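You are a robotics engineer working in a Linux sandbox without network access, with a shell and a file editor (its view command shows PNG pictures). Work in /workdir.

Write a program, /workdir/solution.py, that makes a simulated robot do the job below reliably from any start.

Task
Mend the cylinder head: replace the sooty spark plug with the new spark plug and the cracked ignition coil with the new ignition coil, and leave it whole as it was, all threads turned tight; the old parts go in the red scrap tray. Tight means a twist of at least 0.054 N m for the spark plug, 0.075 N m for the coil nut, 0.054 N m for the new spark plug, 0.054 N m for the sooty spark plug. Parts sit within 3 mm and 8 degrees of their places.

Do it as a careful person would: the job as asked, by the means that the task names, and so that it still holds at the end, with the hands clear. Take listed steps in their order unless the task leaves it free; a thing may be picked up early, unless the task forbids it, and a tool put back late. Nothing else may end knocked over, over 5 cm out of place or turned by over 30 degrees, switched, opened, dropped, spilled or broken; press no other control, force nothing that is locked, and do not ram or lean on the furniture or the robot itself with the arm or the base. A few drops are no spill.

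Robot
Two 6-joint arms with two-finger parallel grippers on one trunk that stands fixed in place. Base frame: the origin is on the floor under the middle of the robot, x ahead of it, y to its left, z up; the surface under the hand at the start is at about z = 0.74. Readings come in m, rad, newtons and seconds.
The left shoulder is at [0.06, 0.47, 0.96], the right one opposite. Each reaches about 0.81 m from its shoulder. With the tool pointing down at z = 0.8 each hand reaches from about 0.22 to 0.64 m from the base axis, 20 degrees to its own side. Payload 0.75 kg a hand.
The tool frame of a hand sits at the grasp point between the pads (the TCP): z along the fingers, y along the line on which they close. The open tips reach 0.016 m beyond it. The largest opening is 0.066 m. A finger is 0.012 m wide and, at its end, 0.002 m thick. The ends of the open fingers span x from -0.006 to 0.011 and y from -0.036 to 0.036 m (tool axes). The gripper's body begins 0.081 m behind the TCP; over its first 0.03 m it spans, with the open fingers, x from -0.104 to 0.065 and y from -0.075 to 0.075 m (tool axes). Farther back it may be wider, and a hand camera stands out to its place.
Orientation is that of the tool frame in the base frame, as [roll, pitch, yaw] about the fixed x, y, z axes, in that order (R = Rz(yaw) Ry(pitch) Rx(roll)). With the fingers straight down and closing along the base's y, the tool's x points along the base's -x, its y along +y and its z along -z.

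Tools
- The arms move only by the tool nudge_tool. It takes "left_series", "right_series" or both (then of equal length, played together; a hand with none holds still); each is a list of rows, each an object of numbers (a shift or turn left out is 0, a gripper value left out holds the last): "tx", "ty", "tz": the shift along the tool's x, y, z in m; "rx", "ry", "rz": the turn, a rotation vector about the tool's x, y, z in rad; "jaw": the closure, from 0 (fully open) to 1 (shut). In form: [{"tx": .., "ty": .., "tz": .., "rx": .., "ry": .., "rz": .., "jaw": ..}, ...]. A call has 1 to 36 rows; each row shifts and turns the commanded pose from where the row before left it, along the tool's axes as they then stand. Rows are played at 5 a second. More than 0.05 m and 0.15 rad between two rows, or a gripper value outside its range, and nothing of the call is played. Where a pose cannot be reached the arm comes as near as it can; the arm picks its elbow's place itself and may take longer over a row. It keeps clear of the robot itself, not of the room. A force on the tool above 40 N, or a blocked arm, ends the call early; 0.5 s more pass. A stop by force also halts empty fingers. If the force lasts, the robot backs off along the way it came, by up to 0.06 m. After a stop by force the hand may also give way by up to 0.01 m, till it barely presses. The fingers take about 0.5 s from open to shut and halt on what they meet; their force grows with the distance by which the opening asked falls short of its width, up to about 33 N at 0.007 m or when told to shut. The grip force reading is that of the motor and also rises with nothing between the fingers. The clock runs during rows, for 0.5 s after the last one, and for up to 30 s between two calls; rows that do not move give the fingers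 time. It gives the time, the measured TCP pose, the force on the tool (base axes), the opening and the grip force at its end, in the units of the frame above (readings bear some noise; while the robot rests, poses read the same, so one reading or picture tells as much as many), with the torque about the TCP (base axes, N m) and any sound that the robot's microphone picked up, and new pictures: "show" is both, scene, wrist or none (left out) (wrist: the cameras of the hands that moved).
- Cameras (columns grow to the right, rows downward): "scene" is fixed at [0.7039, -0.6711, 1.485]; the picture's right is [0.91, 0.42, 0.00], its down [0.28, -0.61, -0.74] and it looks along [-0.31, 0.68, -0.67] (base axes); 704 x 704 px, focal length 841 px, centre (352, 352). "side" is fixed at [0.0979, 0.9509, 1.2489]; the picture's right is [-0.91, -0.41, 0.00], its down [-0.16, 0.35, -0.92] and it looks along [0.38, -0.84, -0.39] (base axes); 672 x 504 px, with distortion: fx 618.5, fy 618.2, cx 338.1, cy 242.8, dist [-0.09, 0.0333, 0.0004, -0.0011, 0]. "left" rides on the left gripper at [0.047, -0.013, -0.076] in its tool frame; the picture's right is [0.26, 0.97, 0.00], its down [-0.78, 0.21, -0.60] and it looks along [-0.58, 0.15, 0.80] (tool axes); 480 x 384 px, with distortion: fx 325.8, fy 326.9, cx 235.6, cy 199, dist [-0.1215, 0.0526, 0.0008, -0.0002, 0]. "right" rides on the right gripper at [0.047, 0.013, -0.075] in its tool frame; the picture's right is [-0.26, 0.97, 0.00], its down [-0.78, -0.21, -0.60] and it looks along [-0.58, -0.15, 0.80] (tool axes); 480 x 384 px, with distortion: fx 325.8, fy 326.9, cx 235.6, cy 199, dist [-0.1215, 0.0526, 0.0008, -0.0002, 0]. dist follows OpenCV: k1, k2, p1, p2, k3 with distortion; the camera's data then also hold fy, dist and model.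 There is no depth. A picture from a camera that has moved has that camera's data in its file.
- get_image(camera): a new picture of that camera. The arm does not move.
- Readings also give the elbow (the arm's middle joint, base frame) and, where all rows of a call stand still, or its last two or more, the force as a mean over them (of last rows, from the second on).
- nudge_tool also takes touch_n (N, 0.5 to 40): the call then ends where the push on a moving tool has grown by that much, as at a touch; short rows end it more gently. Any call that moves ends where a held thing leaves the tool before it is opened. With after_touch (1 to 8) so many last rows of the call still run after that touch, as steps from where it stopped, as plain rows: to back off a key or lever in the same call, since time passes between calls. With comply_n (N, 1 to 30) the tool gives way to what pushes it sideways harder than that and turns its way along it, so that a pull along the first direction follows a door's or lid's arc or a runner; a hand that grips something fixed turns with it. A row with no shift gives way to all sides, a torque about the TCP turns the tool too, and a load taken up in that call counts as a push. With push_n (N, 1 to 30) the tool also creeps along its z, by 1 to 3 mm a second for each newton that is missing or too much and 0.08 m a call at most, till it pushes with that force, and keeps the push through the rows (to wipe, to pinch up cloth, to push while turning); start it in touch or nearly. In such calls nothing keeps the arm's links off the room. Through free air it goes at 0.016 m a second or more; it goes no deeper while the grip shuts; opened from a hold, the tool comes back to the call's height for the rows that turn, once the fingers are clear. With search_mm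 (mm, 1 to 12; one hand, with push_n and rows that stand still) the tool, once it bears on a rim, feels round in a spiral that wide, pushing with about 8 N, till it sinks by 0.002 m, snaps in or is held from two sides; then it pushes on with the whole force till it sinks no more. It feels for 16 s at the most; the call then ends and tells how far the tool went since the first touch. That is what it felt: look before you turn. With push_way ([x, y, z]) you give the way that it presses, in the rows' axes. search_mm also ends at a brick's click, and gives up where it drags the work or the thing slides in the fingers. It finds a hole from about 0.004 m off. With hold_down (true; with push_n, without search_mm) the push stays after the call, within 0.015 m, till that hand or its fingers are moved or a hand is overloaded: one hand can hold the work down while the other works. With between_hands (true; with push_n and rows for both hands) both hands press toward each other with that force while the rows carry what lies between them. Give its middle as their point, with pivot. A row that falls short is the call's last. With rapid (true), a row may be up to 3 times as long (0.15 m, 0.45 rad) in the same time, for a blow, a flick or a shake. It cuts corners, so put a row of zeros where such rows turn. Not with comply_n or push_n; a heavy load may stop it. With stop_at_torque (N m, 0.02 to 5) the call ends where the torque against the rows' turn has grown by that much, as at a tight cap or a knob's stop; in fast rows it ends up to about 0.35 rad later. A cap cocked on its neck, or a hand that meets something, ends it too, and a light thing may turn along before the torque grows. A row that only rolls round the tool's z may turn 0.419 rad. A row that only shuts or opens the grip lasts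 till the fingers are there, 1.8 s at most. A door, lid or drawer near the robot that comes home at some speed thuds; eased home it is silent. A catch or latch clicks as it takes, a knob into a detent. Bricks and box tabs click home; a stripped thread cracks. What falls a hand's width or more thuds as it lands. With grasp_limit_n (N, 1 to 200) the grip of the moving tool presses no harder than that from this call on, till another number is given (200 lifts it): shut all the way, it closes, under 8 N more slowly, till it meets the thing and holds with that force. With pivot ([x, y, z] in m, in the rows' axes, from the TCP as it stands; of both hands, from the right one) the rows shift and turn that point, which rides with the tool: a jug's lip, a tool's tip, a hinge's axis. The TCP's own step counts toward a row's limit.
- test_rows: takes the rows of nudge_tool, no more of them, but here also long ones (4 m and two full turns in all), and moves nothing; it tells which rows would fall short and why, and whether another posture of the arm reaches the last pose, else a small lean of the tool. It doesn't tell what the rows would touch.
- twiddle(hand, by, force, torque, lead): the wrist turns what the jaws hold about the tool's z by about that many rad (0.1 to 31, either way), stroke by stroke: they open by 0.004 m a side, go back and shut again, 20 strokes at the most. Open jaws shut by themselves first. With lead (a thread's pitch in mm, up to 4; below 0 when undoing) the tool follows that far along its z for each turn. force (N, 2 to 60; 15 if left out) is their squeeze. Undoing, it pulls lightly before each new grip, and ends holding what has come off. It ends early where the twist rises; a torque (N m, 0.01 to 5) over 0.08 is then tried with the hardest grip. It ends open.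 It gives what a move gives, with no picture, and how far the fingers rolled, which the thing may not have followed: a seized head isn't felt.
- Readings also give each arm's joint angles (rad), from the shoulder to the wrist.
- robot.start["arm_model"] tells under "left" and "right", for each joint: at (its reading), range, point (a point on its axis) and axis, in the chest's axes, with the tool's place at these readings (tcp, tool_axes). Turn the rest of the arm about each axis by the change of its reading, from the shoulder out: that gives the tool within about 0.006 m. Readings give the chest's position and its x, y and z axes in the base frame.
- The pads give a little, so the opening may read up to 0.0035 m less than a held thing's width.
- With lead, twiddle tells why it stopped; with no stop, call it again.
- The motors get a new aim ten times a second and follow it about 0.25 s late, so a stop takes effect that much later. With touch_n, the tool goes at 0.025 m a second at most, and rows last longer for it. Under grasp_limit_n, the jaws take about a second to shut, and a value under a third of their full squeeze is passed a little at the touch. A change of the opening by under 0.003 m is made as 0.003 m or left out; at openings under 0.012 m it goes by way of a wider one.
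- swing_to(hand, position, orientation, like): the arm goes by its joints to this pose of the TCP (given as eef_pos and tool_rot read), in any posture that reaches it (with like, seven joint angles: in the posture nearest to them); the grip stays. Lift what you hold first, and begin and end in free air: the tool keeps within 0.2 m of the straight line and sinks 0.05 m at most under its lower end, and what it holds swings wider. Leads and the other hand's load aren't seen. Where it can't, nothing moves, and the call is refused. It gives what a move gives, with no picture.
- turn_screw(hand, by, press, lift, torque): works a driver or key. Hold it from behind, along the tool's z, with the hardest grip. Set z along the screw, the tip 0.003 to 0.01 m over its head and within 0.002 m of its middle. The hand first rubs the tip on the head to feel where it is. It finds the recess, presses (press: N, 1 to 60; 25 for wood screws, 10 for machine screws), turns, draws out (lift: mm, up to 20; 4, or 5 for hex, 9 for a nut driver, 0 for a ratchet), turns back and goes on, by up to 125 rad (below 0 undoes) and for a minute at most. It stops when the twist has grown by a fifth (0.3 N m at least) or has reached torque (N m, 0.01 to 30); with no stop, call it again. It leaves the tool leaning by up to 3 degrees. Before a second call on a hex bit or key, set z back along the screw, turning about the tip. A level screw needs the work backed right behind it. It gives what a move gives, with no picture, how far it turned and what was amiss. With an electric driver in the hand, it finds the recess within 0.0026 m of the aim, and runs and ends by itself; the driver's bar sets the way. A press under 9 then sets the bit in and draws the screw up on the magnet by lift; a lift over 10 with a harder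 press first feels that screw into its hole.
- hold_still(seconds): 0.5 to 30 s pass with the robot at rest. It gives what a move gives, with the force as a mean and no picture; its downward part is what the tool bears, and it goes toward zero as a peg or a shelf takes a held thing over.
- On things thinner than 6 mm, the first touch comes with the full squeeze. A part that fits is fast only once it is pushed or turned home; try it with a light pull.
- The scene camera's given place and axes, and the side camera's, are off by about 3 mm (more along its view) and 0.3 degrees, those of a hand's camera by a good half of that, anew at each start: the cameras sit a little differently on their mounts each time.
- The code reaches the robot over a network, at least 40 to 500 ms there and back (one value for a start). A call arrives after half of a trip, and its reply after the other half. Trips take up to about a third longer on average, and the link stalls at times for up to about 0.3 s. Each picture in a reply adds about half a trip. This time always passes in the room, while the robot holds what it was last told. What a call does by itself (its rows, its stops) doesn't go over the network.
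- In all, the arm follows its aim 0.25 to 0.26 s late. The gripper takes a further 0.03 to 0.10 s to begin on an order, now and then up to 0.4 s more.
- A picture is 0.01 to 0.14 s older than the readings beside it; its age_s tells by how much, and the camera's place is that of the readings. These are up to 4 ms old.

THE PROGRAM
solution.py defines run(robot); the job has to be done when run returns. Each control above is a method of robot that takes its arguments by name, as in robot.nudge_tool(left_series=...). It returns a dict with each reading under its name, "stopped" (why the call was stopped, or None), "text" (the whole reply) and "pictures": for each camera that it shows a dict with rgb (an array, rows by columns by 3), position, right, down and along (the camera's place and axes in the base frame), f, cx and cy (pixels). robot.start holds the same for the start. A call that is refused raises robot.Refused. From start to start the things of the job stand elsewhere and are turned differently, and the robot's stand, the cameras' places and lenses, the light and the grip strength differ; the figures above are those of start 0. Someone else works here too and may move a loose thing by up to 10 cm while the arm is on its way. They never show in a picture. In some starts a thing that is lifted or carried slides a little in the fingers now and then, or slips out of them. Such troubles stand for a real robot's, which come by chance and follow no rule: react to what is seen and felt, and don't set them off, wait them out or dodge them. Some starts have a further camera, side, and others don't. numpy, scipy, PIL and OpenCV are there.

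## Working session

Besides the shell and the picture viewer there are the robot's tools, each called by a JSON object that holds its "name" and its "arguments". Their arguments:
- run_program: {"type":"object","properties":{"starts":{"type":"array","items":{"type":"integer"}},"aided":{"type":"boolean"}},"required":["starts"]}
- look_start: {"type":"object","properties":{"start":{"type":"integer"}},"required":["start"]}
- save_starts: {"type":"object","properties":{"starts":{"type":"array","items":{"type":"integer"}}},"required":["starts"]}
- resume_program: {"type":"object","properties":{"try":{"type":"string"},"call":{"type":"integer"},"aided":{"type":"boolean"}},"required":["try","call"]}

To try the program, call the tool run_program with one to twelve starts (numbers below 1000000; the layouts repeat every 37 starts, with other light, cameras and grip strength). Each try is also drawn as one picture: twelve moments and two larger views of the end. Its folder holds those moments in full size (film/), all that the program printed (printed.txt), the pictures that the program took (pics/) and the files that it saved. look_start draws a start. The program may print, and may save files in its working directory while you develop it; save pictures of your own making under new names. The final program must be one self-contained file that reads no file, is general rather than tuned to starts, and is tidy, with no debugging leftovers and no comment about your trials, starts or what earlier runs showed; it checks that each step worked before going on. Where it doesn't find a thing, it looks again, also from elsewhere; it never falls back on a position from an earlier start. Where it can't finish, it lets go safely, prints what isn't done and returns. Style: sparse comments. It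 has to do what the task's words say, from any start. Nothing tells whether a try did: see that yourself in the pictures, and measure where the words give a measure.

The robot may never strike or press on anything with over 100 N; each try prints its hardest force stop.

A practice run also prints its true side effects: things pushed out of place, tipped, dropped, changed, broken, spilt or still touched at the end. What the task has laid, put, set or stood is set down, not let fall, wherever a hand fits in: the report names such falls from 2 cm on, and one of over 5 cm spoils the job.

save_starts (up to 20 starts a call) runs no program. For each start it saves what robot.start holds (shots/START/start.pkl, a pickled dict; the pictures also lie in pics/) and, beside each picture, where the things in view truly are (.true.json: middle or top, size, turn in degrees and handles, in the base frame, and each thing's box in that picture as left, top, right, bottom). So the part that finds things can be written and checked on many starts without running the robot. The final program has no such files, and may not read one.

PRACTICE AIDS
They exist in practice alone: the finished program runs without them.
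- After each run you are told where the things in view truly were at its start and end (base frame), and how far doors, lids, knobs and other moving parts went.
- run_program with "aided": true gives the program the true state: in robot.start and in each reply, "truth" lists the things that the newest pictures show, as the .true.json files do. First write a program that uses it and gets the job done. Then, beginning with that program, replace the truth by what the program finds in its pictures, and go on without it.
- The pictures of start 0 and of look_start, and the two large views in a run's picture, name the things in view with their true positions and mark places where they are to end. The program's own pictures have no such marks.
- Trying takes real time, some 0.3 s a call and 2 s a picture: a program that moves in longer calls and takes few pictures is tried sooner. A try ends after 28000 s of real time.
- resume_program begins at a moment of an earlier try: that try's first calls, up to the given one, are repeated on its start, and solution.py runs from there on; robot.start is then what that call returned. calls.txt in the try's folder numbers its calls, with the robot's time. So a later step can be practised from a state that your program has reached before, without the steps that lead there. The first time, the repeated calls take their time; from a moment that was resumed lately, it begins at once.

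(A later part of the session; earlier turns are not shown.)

```bash
cd /workdir; cat src/d_task.py; cat dev/x.py
```

```text
# How a threaded part is worked: its way along the thread, the turn of a stroke, the strokes of a call, the opening
# for the way back, the turn between two readings of the torque near the seat, and the torque at which it is tight.
Thread = collections.namedtuple("Thread", "travel sweep batch gap portion tight")
NUT_THREAD = Thread(7 * MM, 62 * DEG, 4, 19 * MM, 15.5 * DEG, 0.11)
PLUG_THREAD = Thread(6.25 * MM, 300 * DEG, 1, 15.5 * MM, 50 * DEG, 0.065)
PITCH = 1.25 * MM


class Part:
    """A loose part. Its pose is in the work frame, or in the tool's while it is held."""

    def __init__(self, name, solids, seat, grip, width, thread=None, home=None):
        self.name, self.solids, self.shape = name, solids, Shape(solids)
        self.seat, self.thread, self.home = seat, thread, home
        self.grip, self.width = downward(np.array(grip) * MM, np.pi), width * MM
        self.pose, self.place = seat, "head" if home is None else "block"


class Job:
    def __init__(self, robot):
        self.right, self.left = Arm(robot, "right"), Arm(robot, "left")
        self.right.other, self.left.other = self.left, self.right
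        coil, plug = (COIL_SEAT, (-3, 0, -6), 30), (PLUG_SEAT, (0, 0, 67), 10.4, PLUG_THREAD)
        self.nut = Part("coil nut", nut_solids(), NUT_SEAT, (0, 0, 20.5), 13, NUT_THREAD)
        self.old_coil = Part("cracked ignition coil", coil_solids(False), *coil)
        self.old_plug = Part("sooty spark plug", plug_solids(False), *plug)
        self.new_coil = Part("new ignition coil", coil_solids(bare=True), *coil, home=COIL_IN_BLOCK)
        self.new_plug = Part("new spark plug", plug_solids(), *plug, home=PLUG_IN_BLOCK)
        self.parts = [self.nut, self.old_coil, self.old_plug, self.new_plug, self.new_coil]
        self.base = self.block = self.tray = None

    def head(self):
        return Shape(head_solids() + [solid for part in self.parts if part.place == "head" for solid in placed(part.solids, part.pose)])

    def spares(self):
        return Shape(block_solids() + [solid for part in self.parts if part.place == "block" for solid in placed(part.solids, part.home)])

    def from_base(self, *point):
        return apply(self.base, point)

    def see_head(self, arm=None, **options):
        arm = arm or self.right
        return arm.learn(lambda e: inv(arm.pose_at(arm.q, e) @ arm.mount_at(e)), arm.view(), self.head(), arm.in_hand(), **options)

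    def find_head(self):
        arm = self.right
        self.left.go(downward((0.3, 0.46, 1.08), -0.3), pace=0.04)
        arm.go(downward((0.36, -0.42, 1.05)), pace=0.04)
        arm.calibrate()
        for x, y in ((0.34, -0.14), (0.38, -0.22), (0.3, -0.05), (0.42, -0.3)):
            arm.go(downward((x, y, 1.05)), pace=0.04, show="wrist")
            view = arm.view()
            hue, saturation, _ = hues(view)
            best = None
            for patch in blobs((hue > 9) & (hue < 27) & (saturation > 0.45), 150)[:4]:
                spot = arm.on_plane(view, patch.mean(0), 0.895)
                for yaw in np.array([0, -15, 15, -30, 30]) * DEG:
                    pose = inv(arm.camera) @ frame(spot - 0.155 * Z, yaw * Z)
                    fit = Fit(view, self.head(), pose, spread((20, 20, 10), (4, 4, 8)), arm.in_hand(), search=20, reach=12)
                    if fit.count > 300 and (best is None or fit.quality > best.quality):
                        best = fit
                    if best and best.quality > 0.6:
                        break
            if best and best.quality > 0.55:
                found = arm.camera @ best.pose
                top = apply(found, 0.15 * Z)
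                arm.base = inv(frame(top - 0.15 * Z, rotvec(found) * Z))
                self.see_head(start=best.pose, reach=3)
                return
        raise Trouble("the cylinder head was not found")

    def survey_head(self):
        arm = self.right
        for at, yaw in (((-0.05, 0.02, 0.24), -40), ((-0.03, -0.03, 0.21), 85), ((-0.04, -0.01, 0.2), 30)):
            arm.go(downward(at, yaw * DEG), show="wrist")
            self.see_head(search=16)
        turn = frame(turn=(heading(arm.base) + arm.errors[11] + arm.errors[0]) * Z)
        self.base = frame(arm.pose[:3, 3] - apply(turn, arm.reading[:3, 3])) @ turn

    def ready_left(self):
        """Tie the left arm to the work frame by views of the head."""
        arm = self.left
        arm.calibrate()
        arm.base = self.base
        good = 0
        for x, y, yaw in ((0.33, 0.2, -60), (0.3, 0.12, -20), (0.36, 0.12, -95), (0.3, 0.15, -50)):
            arm.go(downward(self.from_base(x, y, 1.02), yaw * DEG), pace=0.04, show="wrist")
            good += self.see_head(arm, search=16 if good else 40, reach=5 if good else 12, least=0.55).quality >= 0.55
            if good == 2:
                return
        raise Trouble("the left camera did not find the head")

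    def see_block(self):
        """Look for the block in the present view; True where it was found."""
        arm = self.right
        if self.block is not None:
            fit = arm.see(self.spares(), self.block, spread((4, 4, 3), (0.6, 0.6, 3)), reach=10)
            if fit.quality > 0.55 and fit.count > 100:
                self.block = fit.pose
                return True
        hue, saturation, value = hues(arm.view())
        wood = (hue > 22) & (hue < 45) & (saturation > 0.3)
        pose, share = arm.footprint(wood, value < 0.4, BLOCK_HALF + 0.002, 0.02)
        if share < 0.3:
            return False
        fits = [arm.see(self.spares(), pose @ frame(turn=yaw * Z), spread((10, 10, 4), (0.7, 0.7, 6)), search=12, reach=10) for yaw in (0, np.pi)]
        fit = max(fits, key=lambda fit: fit.quality)
        if fit.quality > 0.5:
            self.block = fit.pose
        return fit.quality > 0.5

    def find_block(self):
        for x, y, yaw in ((0.27, -0.3, 0), (0.3, -0.42, 0), (0.3, -0.2, 0), (0.4, -0.35, 0)):
            self.right.travel(downward(self.from_base(x, y, 1.04), yaw), pace=0.04, gap=Arm.OPEN, show="wrist")
            if self.see_block():
                return
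        raise Trouble("the spares block was not found")

    def see_tray(self, least):
        hue, saturation, value = hues(self.left.view())
        red = (np.abs(hue + 2) < 14) & (saturation > 0.25)
        pose, share = self.left.footprint(red, value < 0.4, TRAY_HALF, TRAY_RIM)
        if share > least:
            self.tray = pose
        return share > least

    def find_tray(self):
        for x, y, yaw in ((0.3, 0.33, -50), (0.27, 0.3, 0), (0.36, 0.4, -80), (0.28, 0.18, 0)):
            self.left.go(downward(self.from_base(x, y, 1.04), yaw * DEG), pace=0.04, show="wrist")
            if self.see_tray(0.5):
                return
        raise Trouble("the scrap tray was not found")

    def reach_for(self, grip, gap, look, hover):
        """Bring the open fingers round a part, steered by what the camera shows on the way down."""
        arm = self.right
        arm.travel(raised(grip(), hover), gap=gap, show="wrist")
        for _ in range(6):
            look()
            if length(arm.miss(grip())[:2]) < 0.005:
                arm.trim(raised(grip(), hover - 0.002), across=1, along=4)
                if arm.move(grip(), pace=0.007) and arm.force[2] < 6:
                    return arm.trim(grip())
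                arm.go(raised(arm.pose, 0.01))
            arm.go(raised(grip(), hover), show="wrist")
        raise Trouble("the fingers did not get round a part")

    def lifts(self):
        """Pull lightly at what the fingers grip; False where it holds fast."""
        arm = self.right
        start = arm.pose
        for height in (0.005, 0.009):
            if not arm.move(raised(start, height), pace=0.003, feel=True) or arm.force[2] < -8.5:
                arm.ease()
                return False
        return True

    def on_thread(self, part, height, yaw=0.0):
        """The pose of a threaded part above its seat, turned from the middle of the hand's strokes."""
        if part is not self.nut:
            yaw += self.right.solve(downward((0, 0, 0.125)), self.right.q * [1, 1, 1, 1, 1, 0])[5] - np.pi
        return raised(part.seat, height) @ frame(turn=yaw * Z)

    def wind_back(self, part, height, way):
        """Open the fingers and set them for the next stroke; way is 1 for tightening and -1 for undoing."""
        arm, thread = self.right, part.thread
        part.pose = self.on_thread(part, height, way * thread.sweep / 2)
        middle = arm.solve(self.on_thread(part, height) @ part.grip, arm.q * [1, 1, 1, 1, 1, 0])[5]
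        arm.spin([arm.opening(thread.gap)] + arm.roll(middle - way * thread.sweep / 2 - arm.q[5]), show="wrist")
        self.see_head()
        arm.trim(part.pose @ part.grip, across=0.8, along=1.4)

    def strokes(self, part, way, count):
        """Turn a part by so many strokes. The fingers end shut."""
        arm, thread = self.right, part.thread
        stroke = [arm.opening(0)] + arm.roll(way * thread.sweep)
        arm.spin((stroke + [arm.opening(thread.gap)] + arm.roll(-way * thread.sweep)) * (count - 1) + stroke)

    def misgrip(self, part):
        """By how much the fingers should rise, where the opening shows them on a flange or over the part."""
        if self.right.gap < part.width - 0.003:
            return -0.002
        return 0.001 * (self.right.gap > part.width + 0.0014)

    def unscrew(self, part):
        arm, thread = self.right, part.thread
        rise, height, misses = PITCH * thread.sweep / (2 * np.pi), 0.0, 0
        self.reach_for(lambda: self.on_thread(part, 0) @ part.grip, thread.gap + 0.002, self.see_head, hover=0.018 if part is self.nut else 0.028)
        for _ in range(round(3 * thread.travel / rise / thread.batch) + 6):
            self.wind_back(part, height, -1)
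            count = int(np.clip((thread.travel - height) / rise - 0.5, 0, thread.batch))
            self.strokes(part, -1, max(count, 1))
            height = np.clip(height + max(count, 1) * rise + self.misgrip(part), -0.002, thread.travel + 0.001)
            misses = (misses + 1) * (not arm.grips(part.width))
            if misses > 4:
                break
            if count == 0 and not misses:
                in_hand = inv(arm.pose) @ self.on_thread(part, thread.travel, thread.sweep / 2)
                if self.lifts() and arm.grips(part.width):
                    part.pose = arm.pose @ in_hand
                    arm.hold(part)
                    arm.go(raised(arm.pose, 0.015), pace=0.008)
                    return self.withdraw(0.03)
                arm.jaw(thread.gap)
        raise Trouble("the %s did not come off its thread" % part.name)

    def withdraw(self, height):
        """Rise, and bring the wrist back from the end of its range."""
        arm = self.right
        arm.go(raised(arm.pose, height), pace=0.015)
        if abs(arm.q[5]) > 1.5:
            arm.spin(arm.roll(-arm.q[5]))

    def carry_over(self, goal, hover, ahead):
        """Bring the held part over its place, steered by the camera."""
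        arm = self.right
        arm.travel(raised(goal(), hover + 0.012), show="wrist")
        for _ in range(3):
            self.see_head()
            arm.see_held([(self.head(), np.eye(4))])
            if length(arm.miss(raised(goal(), hover))[:3]) < 0.005:
                break
            arm.go(raised(goal(), hover), pace=0.008, show="wrist")
        arm.trim(raised(goal(), hover), across=0.6, along=2.5, ahead=ahead)

    def start_thread(self, part):
        arm, thread = self.right, part.thread
        for shift in np.array([0, 0, 2.5, -2.5, 5, -5]) * MM:
            def goal():
                return self.on_thread(part, thread.travel, thread.sweep / 2 if part is self.nut else 0) @ inv(part.pose) @ frame(shift * X)
            self.carry_over(goal, 0.008, part.pose[2, 3])
            above = arm.lower(goal(), late=0.014)
            if above is not None:
                arm.press(9)
                turn = thread.sweep if part is self.nut else thread.sweep / 2
                arm.spin(arm.roll(turn, 0.3))
                in_hand, arm.held, part.place = part.pose, None, "head"
                if not self.lifts() or not arm.grips(part.width):
                    return thread.travel - PITCH * turn / (2 * np.pi)
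                arm.held, part.place, part.pose = part, "hand", in_hand
                arm.spin(arm.roll(-turn))
        raise Trouble("the %s did not take on its thread" % part.name)

    def tighten(self, part, height):
        arm, thread = self.right, part.thread
        rise, offset, misses = PITCH * thread.sweep / (2 * np.pi), 0.0, 0
        for _ in range(round(3 * thread.travel / rise / thread.batch) + 6):
            self.wind_back(part, max(height, 0) + offset, 1)
            count = int(np.clip(height / rise - 0.2, 0, thread.batch))
            if count:
                self.strokes(part, 1, count)
            elif self.feel_seat(part):
                arm.jaw(thread.gap)
                part.pose = part.seat
                return self.withdraw(0.04)
            height -= max(count, 1) * rise
            offset = np.clip(offset + self.misgrip(part), -0.006, 0.004)
            misses = (misses + 1) * (not arm.grips(part.width))
            if misses > 4:
                break
        raise Trouble("the %s did not come tight" % part.name)

    def feel_seat(self, part):
        """One stroke in short turns; True where the torque shows the part tight twice running."""
        arm, thread = self.right, part.thread
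        rows, turned, high = [arm.opening(0)], 0.0, 0
        while turned < thread.sweep - 1e-6 or high:
            turn = 3 * DEG if high else min(thread.portion, thread.sweep - turned)
            arm.spin(rows + arm.roll(turn, 0.2) + [{}])
            rows, turned = [], turned + turn
            high = (high + 1) * (arm.twisting().mean() > thread.tight and arm.grips(part.width))
            if high == 2:
                return True
        return False

    def free_spot(self):
        """A clear place on the bench for the right hand."""
        spots = np.array(list(itertools.product(np.arange(-0.12, 0.07, 0.02), np.arange(-0.34, -0.14, 0.02), [0])))
        room = np.minimum(outside(apply(inv(self.block), spots)[:, :2], -BLOCK_HALF, BLOCK_HALF), spots[:, 0] - self.from_base(0.22, 0, 0)[0])
        return spots[np.argmax(np.minimum(room, 0.08) - 0.1 * length(spots))]

    def park_nut(self):
        arm, nut = self.right, self.nut
        arm.travel(frame(self.free_spot() + 0.1 * Z, np.pi * Z) @ inv(nut.pose), pace=0.04, show="wrist")
        self.see_block()
        spot = frame(self.free_spot(), np.pi * Z)
        arm.go(raised(spot, 0.015) @ inv(nut.pose), show="wrist")
        arm.see_held()
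        arm.lower(spot @ inv(nut.pose))
        arm.release("bench", 0.035)
        nut.pose = frame((*nut.pose[:2, 3], 0), np.pi * Z)
        arm.go(raised(arm.pose, 0.03), show="wrist")
        self.see_nut()

    def see_nut(self):
        """Look for the nut on the bench in the present view; True where it was found standing."""
        arm, nut = self.right, self.nut
        hue, saturation, _ = hues(arm.view())
        spots = [arm.on_plane(arm.view(), patch.mean(0), 0.005) for patch in blobs((hue > 33) & (hue < 62) & (saturation > 0.3), 25)[:8]]
        for spot in sorted(spots, key=lambda spot: length(spot - nut.pose[:3, 3])):
            fit = arm.see(nut.shape, frame((*spot[:2], 0), np.pi * Z), spread((4, 4, 0.5), 0.1), search=8, reach=6)
            if fit.quality > 0.5:
                nut.pose = frame((*fit.pose[:2, 3], 0), np.pi * Z)
                return True
        return False

    def fetch_nut(self):
        arm, nut = self.right, self.nut
        arm.travel(raised(nut.pose @ nut.grip, 0.09), gap=0.05, pace=0.04, show="wrist")
        if not self.see_nut():
            raise Trouble("the nut was not found")
        self.reach_for(lambda: nut.pose @ nut.grip, 0.035, self.see_nut, hover=0.02)
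        if not arm.take(nut):
            raise Trouble("the fingers missed the nut")
        arm.go(raised(arm.pose, 0.03), pace=0.015)

    def pull_coil(self):
        arm, coil = self.right, self.old_coil
        self.reach_for(lambda: COIL_SEAT @ coil.grip, 0.046, self.see_head, hover=0.03)
        if not arm.take(coil):
            raise Trouble("the fingers missed the coil")
        start = arm.pose
        arm.move(raised(start, 0.025), pace=0.004)
        arm.go(raised(start, 0.05), pace=0.008)

    def push_coil(self):
        arm, coil = self.right, self.new_coil

        def goal():
            return COIL_SEAT @ inv(coil.pose)

        self.carry_over(goal, 0.038, 0.06)
        arm.move(raised(goal(), 0.016), pace=0.005, show="wrist")
        self.see_head()
        arm.trim(raised(goal(), 0.015), along=2, ahead=0.02)
        arm.lower(raised(goal(), 0.001), early=0.01)
        for force in (14, 21, 28, 34):
            arm.press(force)
            if "snap" in arm.reply["text"]:
                break
        arm.release("head", 0.046)
        coil.pose = COIL_SEAT
        arm.go(raised(arm.pose, 0.04), show="wrist")
        self.see_head()

    def hand_over(self):
        """Pass the right hand's part to the left one, which takes it crosswise."""
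        right, left, part = self.right, self.left, self.right.held
        at, short = ((0, 0, -0.045), 0.004) if part is self.old_coil else ((0, 0, 0.027), 0.007)
        meeting = self.from_base(0.3, 0, 0.97)
        offer = downward(meeting, 0, 45 * DEG * X) @ frame(-apply(part.pose, at))
        right.travel(downward((min(offer[0, 3], -0.06), 0, 0.25)))
        right.go(offer, show="wrist")
        right.see_held()

        def grip(pose):
            return downward(apply(pose, at), -90 * DEG, -45 * DEG * X) @ frame(-short * Z)

        pose = right.pose @ part.pose
        left.go(grip(pose) @ frame(-0.08 * Z), grip(pose) @ frame(-0.035 * Z), gap=Arm.OPEN, show="wrist")
        pose = right.pose @ part.pose
        both = Shape(part.solids + placed(finger_solids(right.gap), inv(part.pose)))
        fit = left.see(both, pose, spread(4, 1.5), search=20, reach=8)
        if fit.quality > 0.5:
            pose = fit.pose
        left.go(grip(pose), pace=0.01)
        left.trim(grip(pose), across=1.5, along=2)
        left.jaw(0)
        if left.gap < 0.005:
            raise Trouble("the left hand missed the " + part.name)
        right.held, part.pose = None, pose
        left.hold(part)
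        right.jaw(part.width + 0.016)
        right.go(right.pose @ frame(-0.05 * Z), pace=0.02)

    def discard(self):
        arm, part = self.left, self.left.held
        side = 1 if part is self.old_coil else -1
        yaw = -50 * DEG
        arm.go(downward(apply(self.tray, (0, 0, 0.22)) + (-0.04, 0.05, 0), yaw), show="wrist")
        if not self.see_tray(0.25):
            self.find_tray()
        body = apply(part.pose, part.shape.points)

        def goal():
            over = downward(apply(self.tray, (0, side * 0.035, 0)), yaw) @ frame(-(body.min(0) + body.max(0)) / 2 * [1, 1, 0])
            return raised(over, TRAY_FLOOR + max(body[:, 2].max(), 0.016))

        arm.go(raised(goal(), 0.07), show="wrist")
        self.see_tray(0.25)
        arm.go(raised(goal(), 0.05), raised(goal(), 0.014))
        arm.lower(goal(), early=0.008)
        arm.release("tray", arm.gap + 0.02)
        arm.go(raised(arm.pose, 0.05), downward(apply(self.tray, (0, 0, 0.26)) + (-0.04, 0.05, 0), yaw), show="wrist")
        self.right.go(downward((-0.06, -0.03, 0.25)), gap=Arm.OPEN)

    def fetch_spare(self, part):
        arm = self.right

        def grip():
            pose = self.block @ part.home
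            part.pose = frame(pose[:3, 3], np.pi * Z) if part is self.new_plug else pose
            return part.pose @ part.grip

        def look():
            if not self.see_block():
                self.find_block()
                arm.travel(raised(grip(), 0.07), show="wrist")
                self.see_block()

        arm.travel(raised(grip(), 0.07), gap=Arm.OPEN, pace=0.04, show="wrist")
        look()
        self.reach_for(grip, part.width + 0.024, look, hover=0.03)
        if not arm.take(part):
            raise Trouble("the fingers missed the " + part.name)
        arm.go(raised(arm.pose, 0.045), pace=0.008)
def overtest(job):
    arm=job.right;nut=job.nut
    job.reach_for(lambda:job.on_thread(nut,0)@nut.grip,.021,job.see_head,.018)
    job.wind_back(nut,0,1)
    arm.jaw(0)
    for i in range(14): arm.spin(arm.roll(5*DEG)+[{}]);arm.twisting()
    job.wind_back(nut,0,-1);arm.jaw(0)
    for i in range(14): arm.spin(arm.roll(-4*DEG)+[{}]);arm.twisting()
    arm.jaw(.019);job.withdraw(.04)
def run(robot):
    job=begin(robot);arm=job.right
    try:
        job.find_head()
        job.survey_head();job.find_block();job.ready_left();job.find_tray()
        checkpoint(job,'a');job.unscrew(job.nut);checkpoint(job,'b');job.park_nut()
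        checkpoint(job,'c');job.pull_coil();checkpoint(job,'d');job.hand_over();job.discard()
        checkpoint(job,'e');job.unscrew(job.old_plug);checkpoint(job,'f');job.hand_over();job.discard()
        checkpoint(job,'g');job.fetch_spare(job.new_plug);job.tighten(job.new_plug,job.start_thread(job.new_plug))
        checkpoint(job,'h');job.fetch_spare(job.new_coil);job.push_coil();checkpoint(job,'i')
        job.fetch_nut();job.tighten(job.nut,job.start_thread(job.nut));checkpoint(job,'j')
        overtest(job)
    except Trouble:
        T(_tb.format_exc());print(_sys.exc_info()[1])
        for a in (job.left,job.right): a.held=None
        job.right.spin([{}]*5,show='both')
    finally: end()
```

```bash
cd /workdir; cat dev/harness.py dev/pl.py dev/pl2.py dev/lib.py dev/st.py dev/m.py dev/mk.sh dev/dr.sh dev/dry.py; ls runs runs/014_start10 | head -60; nproc
```

```text
import pickle as _pk, os as _os, time as _tm, traceback as _tb, sys as _sys
np.set_printoptions(precision=1, suppress=True, linewidth=200)
_LOG=[]; _N=[0]; _F=open('trace.txt','a'); _PIC=[]; _O=[None]; _LAST={}
def T(*a): print(*a,file=_F,flush=True)
def mm(T_): return np.r_[T_[:3,3]/MM]
def tilt(T_): return np.array([T_[0,2],T_[1,2]])/DEG
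def _truth(r):
    out=[]
    if _O[0] is None: return out
    for t in r.get('truth',[]):
        if 'centre' not in t or t['name'] in('spark plug','ignition coil'): continue
        c=(np.array(t['centre'])-_O[0])/MM
        if t['name']=='coil nut' and abs(c[2]-146)<2 and min(abs(c[1]-60),abs(c[1]-142))<2: continue
        k=''.join(w[0] for w in t['name'].split()).upper();v=f"{c[0]:.0f},{c[1]:.0f},{c[2]:.0f} y{t['yaw']:.0f} t{t['tilt']}"
        if _LAST.get(k)!=v: out.append(f'{k}<{v}>')
        _LAST[k]=v
    return out
class Spy:
    def __init__(s,robot): s._r=robot; s.start=robot.start; s.Refused=robot.Refused
    def __getattr__(s,n):
        def f(**k):
            _N[0]+=1
            r=getattr(s._r,n)(**k); _LOG.append((_N[0],n,k,r))
            extra=[l[:90] for l in r['text'].split('\n') if l and not l.startswith(('time_s','left_','right_','chest','right joints','left joints','stops so','head pan','taken','picture'))]
            sd='left' if 'left_series' in k or 'left' in k.values() else 'right'
            fr=_sys._getframe();who=[]
            while fr:
                if isinstance(fr.f_locals.get('self'),Job): who.append(fr.f_code.co_name)
                fr=fr.f_back
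            kk=' '.join(f'{len(b)}r' if 'series' in a else f'{a[:5]}={b}' for a,b in k.items() if b is not False and a not in('show','hand','camera'))
            if 'time_s' in r: T(f"#{_N[0]} {r['time_s']:.0f}s {sd[0].upper()} {who[0] if who else ''} {n[:2] if n!='nudge_tool' else ''} {kk} g{r[sd+'_finger_gap']*1e3:.1f} F{np.round(r.get(sd+'_mean force',r[sd+'_wrist_force'])).astype(int)} T{r[sd+'_ft_torque'][2]}"+(f" z{r[sd+'_eef_pos'][2]*1e3-740:.1f} r{r[sd+'_joint angles'][6]:.2f}" if any('rz' in w and len(w)==1 for w in k.get(sd+'_series',[])) else ''),*extra,*_truth(r))
            else: T(f'#{_N[0]} pic',*_truth(r))
            return r
        return f
def _overlay(view,fit):
    k=2;im=(255*(cv2.resize(view.rgb[...,::-1],None,fx=k,fy=k,interpolation=cv2.INTER_CUBIC)/255.)**0.7).astype(np.uint8)
    key=view.rgb[::40,::40].tobytes()
    if _PIC and _PIC[0]==key: im=_PIC[1]
    o=fit.outline;off,st,_=o.match(fit.pose,1.5)
    for u,a,s in zip(o.project(fit.pose)[0],off,st):
        cv2.circle(im,tuple(np.round(((u+0.5)*k-0.5)*16).astype(int)),14,(0,255,0) if s>0.3 and abs(a)<0.9 else (0,0,255),-1,cv2.LINE_AA,4)
    _PIC[:]=[key,im];_os.makedirs('ov',exist_ok=True);cv2.imwrite(f'ov/{_N[0]:03d}.jpg',im)
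_fi=Fit.__init__
def _fit(s,view,shape,prior,cov,*a,**k):
    _fi(s,view,shape,prior,cov,*a,**k)
    if s.count:
        if s.quality>0.3 or not k.get('search'): _overlay(view,s)
        T(f'    fit{len(shape.planes)} n{s.count} q{s.quality:.2f} d',twist(inv(prior)@s.pose)/([MM]*3+[DEG]*3))
Fit.__init__=_fit
_mv=Arm.move
def _move(s,*g,**k):
    ok=_mv(s,*g,**k);T('    at',mm(s.pose),'miss',mm(s.pose)-mm(g[-1]),f'{length(rotvec(s.pose@inv(g[-1])))/DEG:.1f}');return ok
Arm.move=_move
_tw=Arm.twisting
def _twisting(s):
    v=_tw(s);T(f'    twisting {v[0]:.3f} {v[1]:.2f}');return v
Arm.twisting=_twisting
_sh=Arm.see_held
def _held(s,*a):
    v=_sh(s,*a);T('    in hand',v,mm(s.held.pose),tilt(s.held.pose));return v
Arm.see_held=_held
_lo=Arm.lower
def _lower(s,*a,**k):
    v=_lo(s,*a,**k);T('    lowered',None if v is None else round(v/MM,1));return v
Arm.lower=_lower
_tr=Arm.trim
def _trim(s,g,**k):
    n=_N[0];_tr(s,g,**k);h=frame(k.get('ahead',0)*Z);T('    trim',_N[0]-n,'miss',mm(s.pose@h)-mm(g@h),f'{length(rotvec(s.pose@inv(g)))/DEG:.1f}','band',s.band[:,0]*1e3,s.band[:,1])
Arm.trim=_trim
_fp=Arm.footprint
def _foot(s,*a):
    p,sh=_fp(s,*a);T('    footprint',mm(p),f'{heading(p)/DEG:.0f} {sh:.2f}');return p,sh
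Arm.footprint=_foot
class _P(_pk.Pickler):
    def persistent_id(s,o): return 'robot' if isinstance(o,Spy) else o.__name__ if isinstance(o,type) and globals().get(o.__name__) is o and o.__name__ in('Job','Arm','Part','Shape','Thread') else None
def checkpoint(job,name):
    _P(open(f'ck_{name}.pkl','wb')).dump((_N[0],_O[0],job));T('CHECKPOINT',name,_N[0])
def begin(robot,ck=None):
    robot=Spy(robot)
    if ck is None:
        h=[t for t in robot.start.get('truth',[]) if t['name']=='cylinder head']
        _O[0]=np.array(h[0]['centre'])-[.022,.082,.074] if h else None
        T(*_truth(robot.start))
        return Job(robot)
    class U(_pk.Unpickler):
        def persistent_load(s,i): return robot if i=='robot' else globals()[i]
    _N[0],_O[0],job=U(open('/workdir/runs/'+ck,'rb')).load()
    return job
def end():
    if _sys.exc_info()[0]: T(_tb.format_exc())
    _pk.dump(_LOG,open('log.pkl','wb'))
exec(open('/workdir/dev/lib.py').read())
def load(run,ck):
    class U(pickle.Unpickler):
        def persistent_load(s,i): return None if i=='robot' else globals()[i]
    return U(open(f'/workdir/runs/{run}/ck_{ck}.pkl','rb')).load()[2]
def log(run): return {l[0]:l for l in pickle.load(open(f'/workdir/runs/{run}/log.pkl','rb'))}
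if __name__=='__main__':
  ims=[]
  for run,k,dz in (('012_start1',168,0),('012_start1',169,0),('012_start8',167,12)):
    job=load(run,'plugover');a=job.right;r=log(run)[k][3];v=View(r['pictures']['right'])
    P=inv(a.mount_at(a.errors))@frame((0,0,(64.6+dz)*MM))@frame(turn=np.pi*X)
    s=7;x0,y0=170,85
    im=(255*(cv2.resize(v.rgb[y0:y0+130,x0:x0+110,::-1],None,fx=s,fy=s,interpolation=cv2.INTER_CUBIC)/255.)**.8).astype(np.uint8)
    for z,rr,c in((71.8,2.3,(0,0,255)),(62,5.2,(0,255,0)),(48,5.2,(255,0,0)),(34,5.2,(0,255,255)),(31,7.4,(255,0,255))):
        for u in v.pixel(apply(P,ring(0,0,z,rr,24)*MM)): cv2.circle(im,tuple(((u-[x0,y0]+.5)*s).round().astype(int)),2,c,-1)
    ims.append(im)
  cv2.imwrite('dev/m.png',cv2.resize(np.hstack(ims),None,fx=.7,fy=.7,interpolation=cv2.INTER_AREA))
__name__='x';exec(open('/workdir/dev/pl.py').read())
np.set_printoptions(precision=1,suppress=True)
sh=Shape(plug_solids())
for run,ks in (('012_start1',(168,169,171,175)),('012_start8',(166,167,169,173))):
    job=load(run,'plugover');a=job.right;L=log(run);hand=inv(a.mount_at(a.errors));a.gap=.0089
    for k in ks:
        v=View(L[k][3]['pictures']['right']);v.up=a.camera[2,:3]
        P=frame((0,0,(64.6)*MM))@frame(turn=np.pi*X)
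        grip=inv(P)@frame(.012*Z);lever=np.block([[grip[:3,:3],np.cross(grip[:3,3],grip[:3,:3].T).T],[np.zeros((3,3)),grip[:3,:3]]])
        cov=lever@spread((1.5,.5,4),(.5,4,.1))@lever.T;out=[]
        for dz in(-4,0,4,8,12,16):
            f=Fit(v,sh,hand@frame(dz*MM*Z)@P,cov,[a.fingers()],reach=8);Q=inv(hand)@f.pose
            out.append(f'q{f.quality:.2f} x{Q[0,3]*1e3:.1f} z{Q[2,3]*1e3:.1f}')
        print(run,k,f.count,' | '.join(out))
import pickle,sys
exec(''.join(open('/workdir/src/'+f).read() for f in('a_vision.py','b_models.py','c_arm.py','d_task.py')))
np.set_printoptions(precision=3,suppress=True,linewidth=200)
class Fake:
    def __init__(s,n): s.start=pickle.load(open(f'/workdir/shots/{n}/start.pkl','rb'))
import sys,re,glob,numpy as np
for d in sorted(glob.glob(f'/workdir/runs/{sys.argv[1]}_*')):
    t=open(d+'/trace.txt').read();print('==',d.split('/')[-1],' '.join(f'{a}:{b}' for a,b in re.findall(r'CHECKPOINT (\w+) (\d+)',t)))
    tr=re.findall(r'trim (\d) miss \[(.*?)\] ([\d.]+)',t);n=np.array([int(x[0]) for x in tr]);m=np.array([[float(v) for v in x[1].split()] for x in tr])
    print(' trims',np.bincount(n,minlength=7),'max miss',np.abs(m).max(0),'maxtilt',max(float(x[2]) for x in tr))
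    print(' held',*[re.sub(r'\s+',' ',x).replace('[ ','[') for x in re.findall(r'in hand (.*)',t)],sep=' ; ')
    print(' lowered',*re.findall(r'lowered (.*)',t))
    print(' gaps',*re.findall(r'strokes .* g([\d.]+)',t))
    print(' lifts',*[x.split()[-1] for x in re.findall(r'lifts .* F\[(.*?)\]',t)])
    print(' foot',*re.findall(r'footprint .* ([\d.]+)\n',t),' moved',*[x for x in re.findall(r'(?:SB|RST)<.*?>',t)][2:][:0])
import sys,cv2,numpy as np,glob
# m.py ncol width run:call[:x0,y0,x1,y1] ...   (overlay if there is one, else raw picture)
import pickle
nc,w=int(sys.argv[1]),int(sys.argv[2]);ims=[];run=None;LG={}
for a in sys.argv[3:]:
    p=a.split(':')
    if p[0]: run=glob.glob(f'/workdir/runs/{p[0]}')[0]
    raw=p[1].endswith('r');n=int(p[1].rstrip('r'));im=None if raw else cv2.imread(f'{run}/ov/{n:03d}.jpg')
    if im is None:
        if run not in LG: LG[run]={l[0]:l for l in pickle.load(open(run+'/log.pkl','rb'))}
        im=list(LG[run][n][3]['pictures'].values())[-1]['rgb'][...,::-1];im=(255*(cv2.resize(im,None,fx=2,fy=2,interpolation=cv2.INTER_CUBIC)/255.)**.7).astype(np.uint8)
    if len(p)>2: x0,y0,x1,y1=[2*int(v) for v in p[2].split(',')];im=im[y0:y1,x0:x1]
    im=cv2.resize(im,(w,int(w*.8)),interpolation=cv2.INTER_AREA);cv2.putText(im,run[-2:]+':'+str(n),(3,14),0,.5,(0,255,255),1);ims.append(im)
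while len(ims)%nc: ims.append(0*ims[0])
cv2.imwrite('/workdir/dev/m.png',np.vstack([np.hstack(ims[i:i+nc]) for i in range(0,len(ims),nc)]))
#!/bin/sh
cd /workdir; cat src/a_vision.py src/b_models.py src/c_arm.py src/d_task.py dev/harness.py $1 > solution.py; python3 -m py_compile solution.py
#!/bin/sh
cd /workdir; for s in "$@"; do echo "== $s" $(python3 dev/dry.py $s 2>/tmp/dry_err); grep -A1 'solution.py' /tmp/dry_err | grep -v "^--\|File" | head -4 | cut -c1-170; tail -1 /tmp/dry_err; grep -B2 Traceback /tmp/dry/trace.txt | cut -c1-150; done
"""kinematic dry run of solution.py with a dummy robot (catches typos)"""
import sys,os,pickle,numpy as np
os.makedirs('/tmp/dry',exist_ok=True);os.chdir('/tmp/dry');open('trace.txt','w')
G={'__name__':'sol'};exec(compile(open('/workdir/solution.py').read(),'solution.py','exec'),G);globals().update({k:v for k,v in G.items() if k[0]!='_'})
import json,glob
n=int(sys.argv[1]);start=pickle.load(open(f'/workdir/shots/{n}/start.pkl','rb'))
start['truth']=json.load(open(glob.glob(f'/workdir/shots/{n}/pics/*scene*.true.json')[0]))['things']
O=np.array([t for t in start['truth'] if t['name']=='cylinder head'][0]['centre'])-[.022,.082,.074]
B=[t for t in start['truth'] if t['name']=='spares block'][0];BP=frame((*(B['centre']-O)[:2],0),(B['yaw']+90)*DEG*Z)
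class R:
    class Refused(Exception): pass
    def __init__(s):
        s.start=start;s.r=dict(start,text='',stopped=None);s.k={h:Arm(s,h) for h in('left','right')};s.q={h:a.q for h,a in s.k.items()}
    def get_image(s,camera): return dict(pictures=start['pictures'],text='')
    def nudge_tool(s,rapid=False,**k):
        r=dict(s.r);r['right_mean force']=r['left_mean force']=[0,0,0]
        for h,a in s.k.items():
            rows=k.get(h+'_series')
            if rows is None: continue
            assert 1<=len(rows)<=36,len(rows)
            P=a.forward(s.q[h])[0]
            for w in rows:
                t=np.array([w.get(x,0) for x in('tx','ty','tz','rx','ry','rz')]);m=3 if rapid else 1
                assert length(t[:3])<=.05*m and (length(t[3:])<=.15*m or not t[:5].any() and abs(t[5])<=.419),t
                P=P@frame(t[:3],t[3:]);q=a.inverse(P,s.q[h]);assert q is not None,'reach';s.q[h]=q;r['time_s']+=.2
                if 'jaw' in w: r[h+'_finger_gap']=max(.066*(1-w['jaw']),getattr(s,'w',.013))
            r['time_s']+=.8;r[h+'_eef_pos']=P[:3,3];r[h+'_tool_rot']=Rotation.from_matrix(P[:3,:3]).as_euler('xyz');r[h+'_joint angles']=np.insert(s.q[h],2,0)
        s.r=r;return r
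rb=R()
Arm.play=lambda s,q:np.full(6,1e-6)
def fit(s,view,shape,prior,cov,*a,**k): s.pose,s.cov,s.quality,s.count=prior,cov,.9,999
Fit.__init__=fit
def fh(s): s.left.go(downward((0.3,0.46,1.08),-0.3),pace=0.04);s.right.go(downward((0.34,-0.14,1.05)));s.right.base=frame(-O)
Job.find_head=fh
Arm.footprint=lambda s,m,d,half,h:(BP if half[1]<.08 else frame((-.043,.362,0)),.9)
Arm.grips=lambda s,w:True
Job.misgrip=lambda s,p:0
Job.see_nut=lambda s:True
lo=Arm.lower;Arm.lower=lambda s,g,**k:(s.go(g),0)[1]
Arm.press=lambda s,f:True
lf=Job.lifts
def lifts(s):
    if sys._getframe(1).f_code.co_name=='start_thread': return False
    return lf(s)
Job.lifts=lifts
Arm.twisting=lambda s:np.array([.2,.2])
run(rb);print('time',rb.r['time_s'])
runs:
003_start0
004_start24
005_start25
006_start1
006_start10
006_start11
006_start22
006_start5
006_start7
007_start25
008_start25
009_start25
010_start25
011_start10
011_start23
011_start25
011_start8
012_start1
012_start10
012_start23
012_start8
013_start23
013_start8
014_start10
014_start18
014_start2
014_start23
014_start26
014_start35

runs/014_start10:
calls.txt
ck_a.pkl
ck_b.pkl
ck_c.pkl
ck_d.pkl
ck_e.pkl
ck_f.pkl
ck_g.pkl
ck_h.pkl
ck_i.pkl
ck_j.pkl
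film
film.png
log.pkl
ov
pics
printed.txt
solution.py
trace.txt
2
```

```bash
cd /workdir; python3 dev/st.py 014 | grep -v "^ gaps\|^ trims" | cut -c1-420; grep -n "see_nut\|park_nut\|fetch_nut\|carry_over\|reach_for" runs/014_start10/trace.txt | cut -c1-140 | head -50
```

```text
== 014_start10 a:18 b:56 c:62 d:71 e:92 f:124 g:142 h:188 i:207 j:266
 held ; True [0.5 0.3 20.2] [-0.9 0.2] ; True [3.3 -0.1 -5.4] [-0.7 -0.3] ; False [-0.4 -0.3 68.5] [-0.2 0.1] ; True [1.3 -0.5 69.2] [-3.3 -0. ] ; True [1.1 -0.5 69.9] [-3.5 -0.2] ; True [3. 0.1 -5.7] [-0.9 0.4] ; True [2.6 0. -5.4] [-1.2 0.4] ; True [1.2 0.5 17. ] [1. -0.1] ; True [1.5 0.6 16.5] [0.8 -0. ]
 lowered 0.4 -3.1 -0.9 -3.1 -0.5 4.0
 lifts -15 0 -2 -2 -16 0 -2 -2 -21 -7 -20 -6
 foot 1.23 0.81 0.39 0.69 0.44 0.59 0.42  moved
== 014_start18 a:18 b:65 c:71 d:77 e:95 f:127 g:145 h:191
 held ; True [2.3 0.6 15.8] [0.6 -0.2] ; True [3. -0.1 -6.2] [-0.5 -0.4] ; False [-0.7 0.3 67.9] [0.8 -0.3] ; True [0. -0.8 71.2] [-2.6 0.2] ; True [-0.2 -0.7 72.3] [-3. -0.1]
 lowered 2.3 -1.9 -1.2 -4.1
 lifts -11 -1 -13 1 -2 -2 -17 -2 -2 -2 -20 -8
 foot 0.94 1.27 0.39 0.68 0.42 0.73 0.42  moved
== 014_start2 a:18 b:61 c:67 d:74 e:92 f:135 g:153 h:207 i:229 j:268
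 held ; True [1.6 0.3 19.4] [-1.4 0.2] ; True [3.4 -0.1 -4.9] [-0.6 -0.2] ; True [1. -0.1 65.7] [-1. 0.1] ; True [-0.2 -0.1 69.9] [-1.8 -0.3] ; True [-0.3 -0.1 71. ] [-2.2 -0.4] ; True [2.6 -0.1 -6.1] [-1. 0.1] ; True [2.4 -0.1 -6.1] [-1.3 0.2] ; True [2.4 -0.1 -6. ] [-1.3 0.2] ; True [1.2 0.4 15.6] [0.6 -0.1] ; True [0.9 0.4 15.8] [1.7 -0.1]
 lowered 1.5 -1.7 -0.2 -2.8 -0.3 3.9
 lifts -12 0 -14 0 -2 -2 -19 -6 -2 -2 -14 -3 -18 2
 foot 0.85 1.26 0.48 0.68 0.47 0.74 0.44  moved
== 014_start23 a:18 b:57 c:63 d:70 e:85 f:120 g:138 h:188 i:215 j:271
 held ; True [0.6 0.2 20.3] [0.4 -0.1] ; True [4. -0.1 -5.8] [-0.1 -0.2] ; True [-0.8 0.1 70.1] [0.7 -0. ] ; True [0.5 -0.1 71.7] [-1.9 -0.4] ; True [0.8 0.1 73.2] [-3. -0.8] ; True [0.7 0.2 73.1] [-3. -0.9] ; True [2.7 -0.1 -5.5] [-0.8 -0. ] ; True [2.7 -0.1 -5.5] [-1. 0.] ; True [2.9 -0.1 -5.6] [-0.7 0.2] ; True [1.8 0.5 16.4] [-0.5 -0.2] ; True [1.4 0.4 16.7] [0.8 -0.3]
 lowered -0.3 9.3 -1.3 -3.8 -0.6 4.6
 lifts -16 1 -2 -2 -16 -7 -2 -2 -20 -5 -18 -3
 foot 1.23 1.21 0.39 0.63 0.41 0.70 0.34  moved
== 014_start26 a:18 b:73 c:79 d:88 e:105 f:137 g:155 h:197 i:215 j:285
 held ; True [0.4 0.1 21. ] [-0.3 0.7] ; True [4.1 -0.1 -5. ] [-0.3 -0.5] ; False [-0.7 -0.4 68.1] [-0. 0.2] ; True [0. -0.5 71.5] [-2.4 -0.1] ; True [0. -0.5 72.8] [-3.1 -0.2] ; True [3. 0. -5.5] [-0.9 0.2] ; True [2.8 -0. -5.5] [-1.2 0.4] ; True [0.9 0.4 16.4] [0.5 0.1] ; True [1.2 0.6 15.7] [1.2 0.1] ; True [1.6 0.6 15.4] [2. 0.] ; True [1.9 0.7 15.1] [1.4 -0.1] ; True [2.9 0.7 13.6] [-5.1 -0. ] ; True [2.8 0.6 13
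 lowered -0.7 0.3 0.5 -4.3 -0.3 4.8 4.7 4.3
 lifts -15 0 -17 0 -2 -2 -20 -6 -2 -2 -20 -1 -4 -2 -2 -2 -17 -5
 foot 1.17 1.14 0.40 0.65 0.41 0.56 0.42  moved
== 014_start35 a:18 b:65 c:71 d:80 e:98 f:130 g:148 h:196 i:228 j:303
 held ; True [-1.2 0. 21.7] [0.1 0.8] ; True [2.9 -0.2 -5.1] [-0.2 -0.2] ; False [-0.4 0.2 67.5] [0.3 -0.4] ; True [-0.2 -0.9 69.7] [-1.6 0.3] ; True [0. -0.9 70.5] [-2.2 0.3] ; True [2.2 -0.1 -6.1] [-0.5 0.3] ; True [2.2 -0.1 -6.1] [-0.6 0.4] ; True [1.7 0.4 16.5] [-0.2 0.2] ; True [1.5 0.2 17. ] [0.2 0.1] ; False [1.5 0.2 17. ] [0.2 0.1] ; True [2.8 0.4 15.1] [-9.4 0.2] ; True [3. 0.5 14.7] [-9.3 0.2] ; True [2.5 0
 lowered -2.6 13.7 -1.9 -2.0 -0.7 3.1 3.1 2.6
 lifts -21 -2 -20 0 -2 -1 -19 2 -2 -3 -13 -7 -2 -1 -2 -1 -17 -11
 foot 1.03 1.01 0.64 0.44 0.73 0.39  moved
50:#19 58s R reach_for  11r g21.1 F[ 1  0 -1] T-0.01
54:#20 60s R reach_for  6r g21.1 F[1 0 0] T0.01
56:#21 62s R reach_for  4r g21.1 F[ 1 -1 -1] T0.0
57:#22 64s R reach_for  4r g21.1 F[0 0 0] T-0.04
58:#23 65s R reach_for  4r g21.1 F[0 0 0] T0.03
119:#57 193s R park_nut  17r g11.9 F[ 2 -1  0] T-0.01 CN<63,-258,107 y61 t1>
122:#58 198s R park_nut  6r g11.9 F[ 0  1 -1] T0.01 CN<61,-259,19 y61 t1>
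131:#59 201s R park_nut  8r g11.9 F[-2  0 10] T-0.03 CN<62,-260,5 y60 t0>
134:#60 202s R park_nut  1r g11.9 F[0 0 1] T0.02 CN<63,-260,5 y60 t0>
135:#61 203s R park_nut  1r g35.0 F[ 1  0 -1] T-0.01 CN<63,-259,5 y60 t0>
136:#62 205s R park_nut  5r g35.0 F[ 2  0 -2] T0.05
140:#63 210s R reach_for  18r g45.9 F[0 0 0] T-0.02
143:#64 213s R reach_for  4r g45.9 F[2 0 0] T-0.01
145:#65 215s R reach_for  8r g45.9 F[-1  0 -2] T0.0
147:#66 217s R reach_for  4r g45.9 F[1 0 0] T-0.01
148:#67 218s R reach_for  4r g45.9 F[0 0 0] T-0.04
149:#68 220s R reach_for  4r g45.9 F[1 0 0] T0.02
205:#93 280s R reach_for  12r g17.8 F[0 0 0] T0.02
208:#94 282s R reach_for  4r g17.8 F[-1  0  0] T-0.02
210:#95 285s R reach_for  7r g17.8 F[ 0  0 -1] T-0.01
212:#96 286s R reach_for  4r g17.8 F[-2 -2  0] T0.05
213:#97 288s R reach_for  4r g17.8 F[ 0  0 -1] T-0.01
310:#144 418s R reach_for  10r g35.0 F[1 0 0] T0.0
313:#145 420s R reach_for  4r g35.0 F[1 1 0] T0.02
315:#146 423s R reach_for  8r g35.0 F[0 1 0] T0.02
317:#147 424s R reach_for  4r g35.0 F[1 0 0] T0.02
318:#148 426s R reach_for  4r g35.0 F[ 1  1 -1] T0.01
319:#149 428s R reach_for  4r g35.0 F[1 0 0] T-0.02
324:#152 436s R carry_over  19r g8.9 F[ 0 -1 -1] T0.01 NSP<-1,0,120 y-79 t0>
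334:#153 440s R carry_over  5r g8.9 F[1 1 0] T-0.04 NSP<0,-1,112 y-79 t3>
344:#154 442s R carry_over  4r g8.9 F[-1  0 -1] T0.01 NSP<-2,-1,112 y-79 t3>
345:#155 444s R carry_over  4r g8.9 F[ 0  0 -1] T0.0 NSP<-2,0,112 y-79 t3>
346:#156 446s R carry_over  4r g8.9 F[0 0 0] T-0.02
347:#157 447s R carry_over  4r g8.9 F[0 0 0] T-0.02 NSP<-1,1,113 y-79 t3>
348:#158 449s R carry_over  4r g8.9 F[ 0  1 -1] T0.0
349:#159 451s R carry_over  4r g8.9 F[ 1  1 -1] T-0.02
405:#190 535s R reach_for  6r g54.1 F[-1 -1 -2] T0.03
408:#191 536s R reach_for  4r g54.1 F[-1  0  0] T0.0
410:#192 539s R reach_for  8r g54.1 F[-1  0  1] T0.0
416:#195 547s R carry_over  16r g29.4 F[ 1  1 -2] T0.0 NIC<-5,-3,180 y-90 t1>
426:#196 551s R carry_over  5r g29.4 F[-1 -1 -1] T0.03 NIC<-6,-4,168 y-90 t0>
436:#197 554s R carry_over  4r g29.4 F[ 2  0 -1] T-0.02 NIC<-3,-2,168 y-89 t1>
437:#198 556s R carry_over  4r g29.4 F[-1  0 -2] T0.02 NIC<-5,-3,168 y-90 t0>
459:#208 576s R fetch_nut  13r g50.2 F[-1  1  0] T-0.02
462:#209 579s R reach_for  7r g35.3 F[ 2  0 -1] T0.03
465:#210 581s R reach_for  4r g35.3 F[-1  1  0] T0.0
466:#211 583s R reach_for  4r g35.3 F[ 0  0 -1] T0.06
468:#212 585s R reach_for  7r g35.3 F[ 1  0 -1] T-0.01
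470:#213 586s R reach_for  4r g35.3 F[-1 -1 -1] T0.04
472:#214 588s R fetch_nut  1r g11.9 F[0 0 0] T-0.07
```

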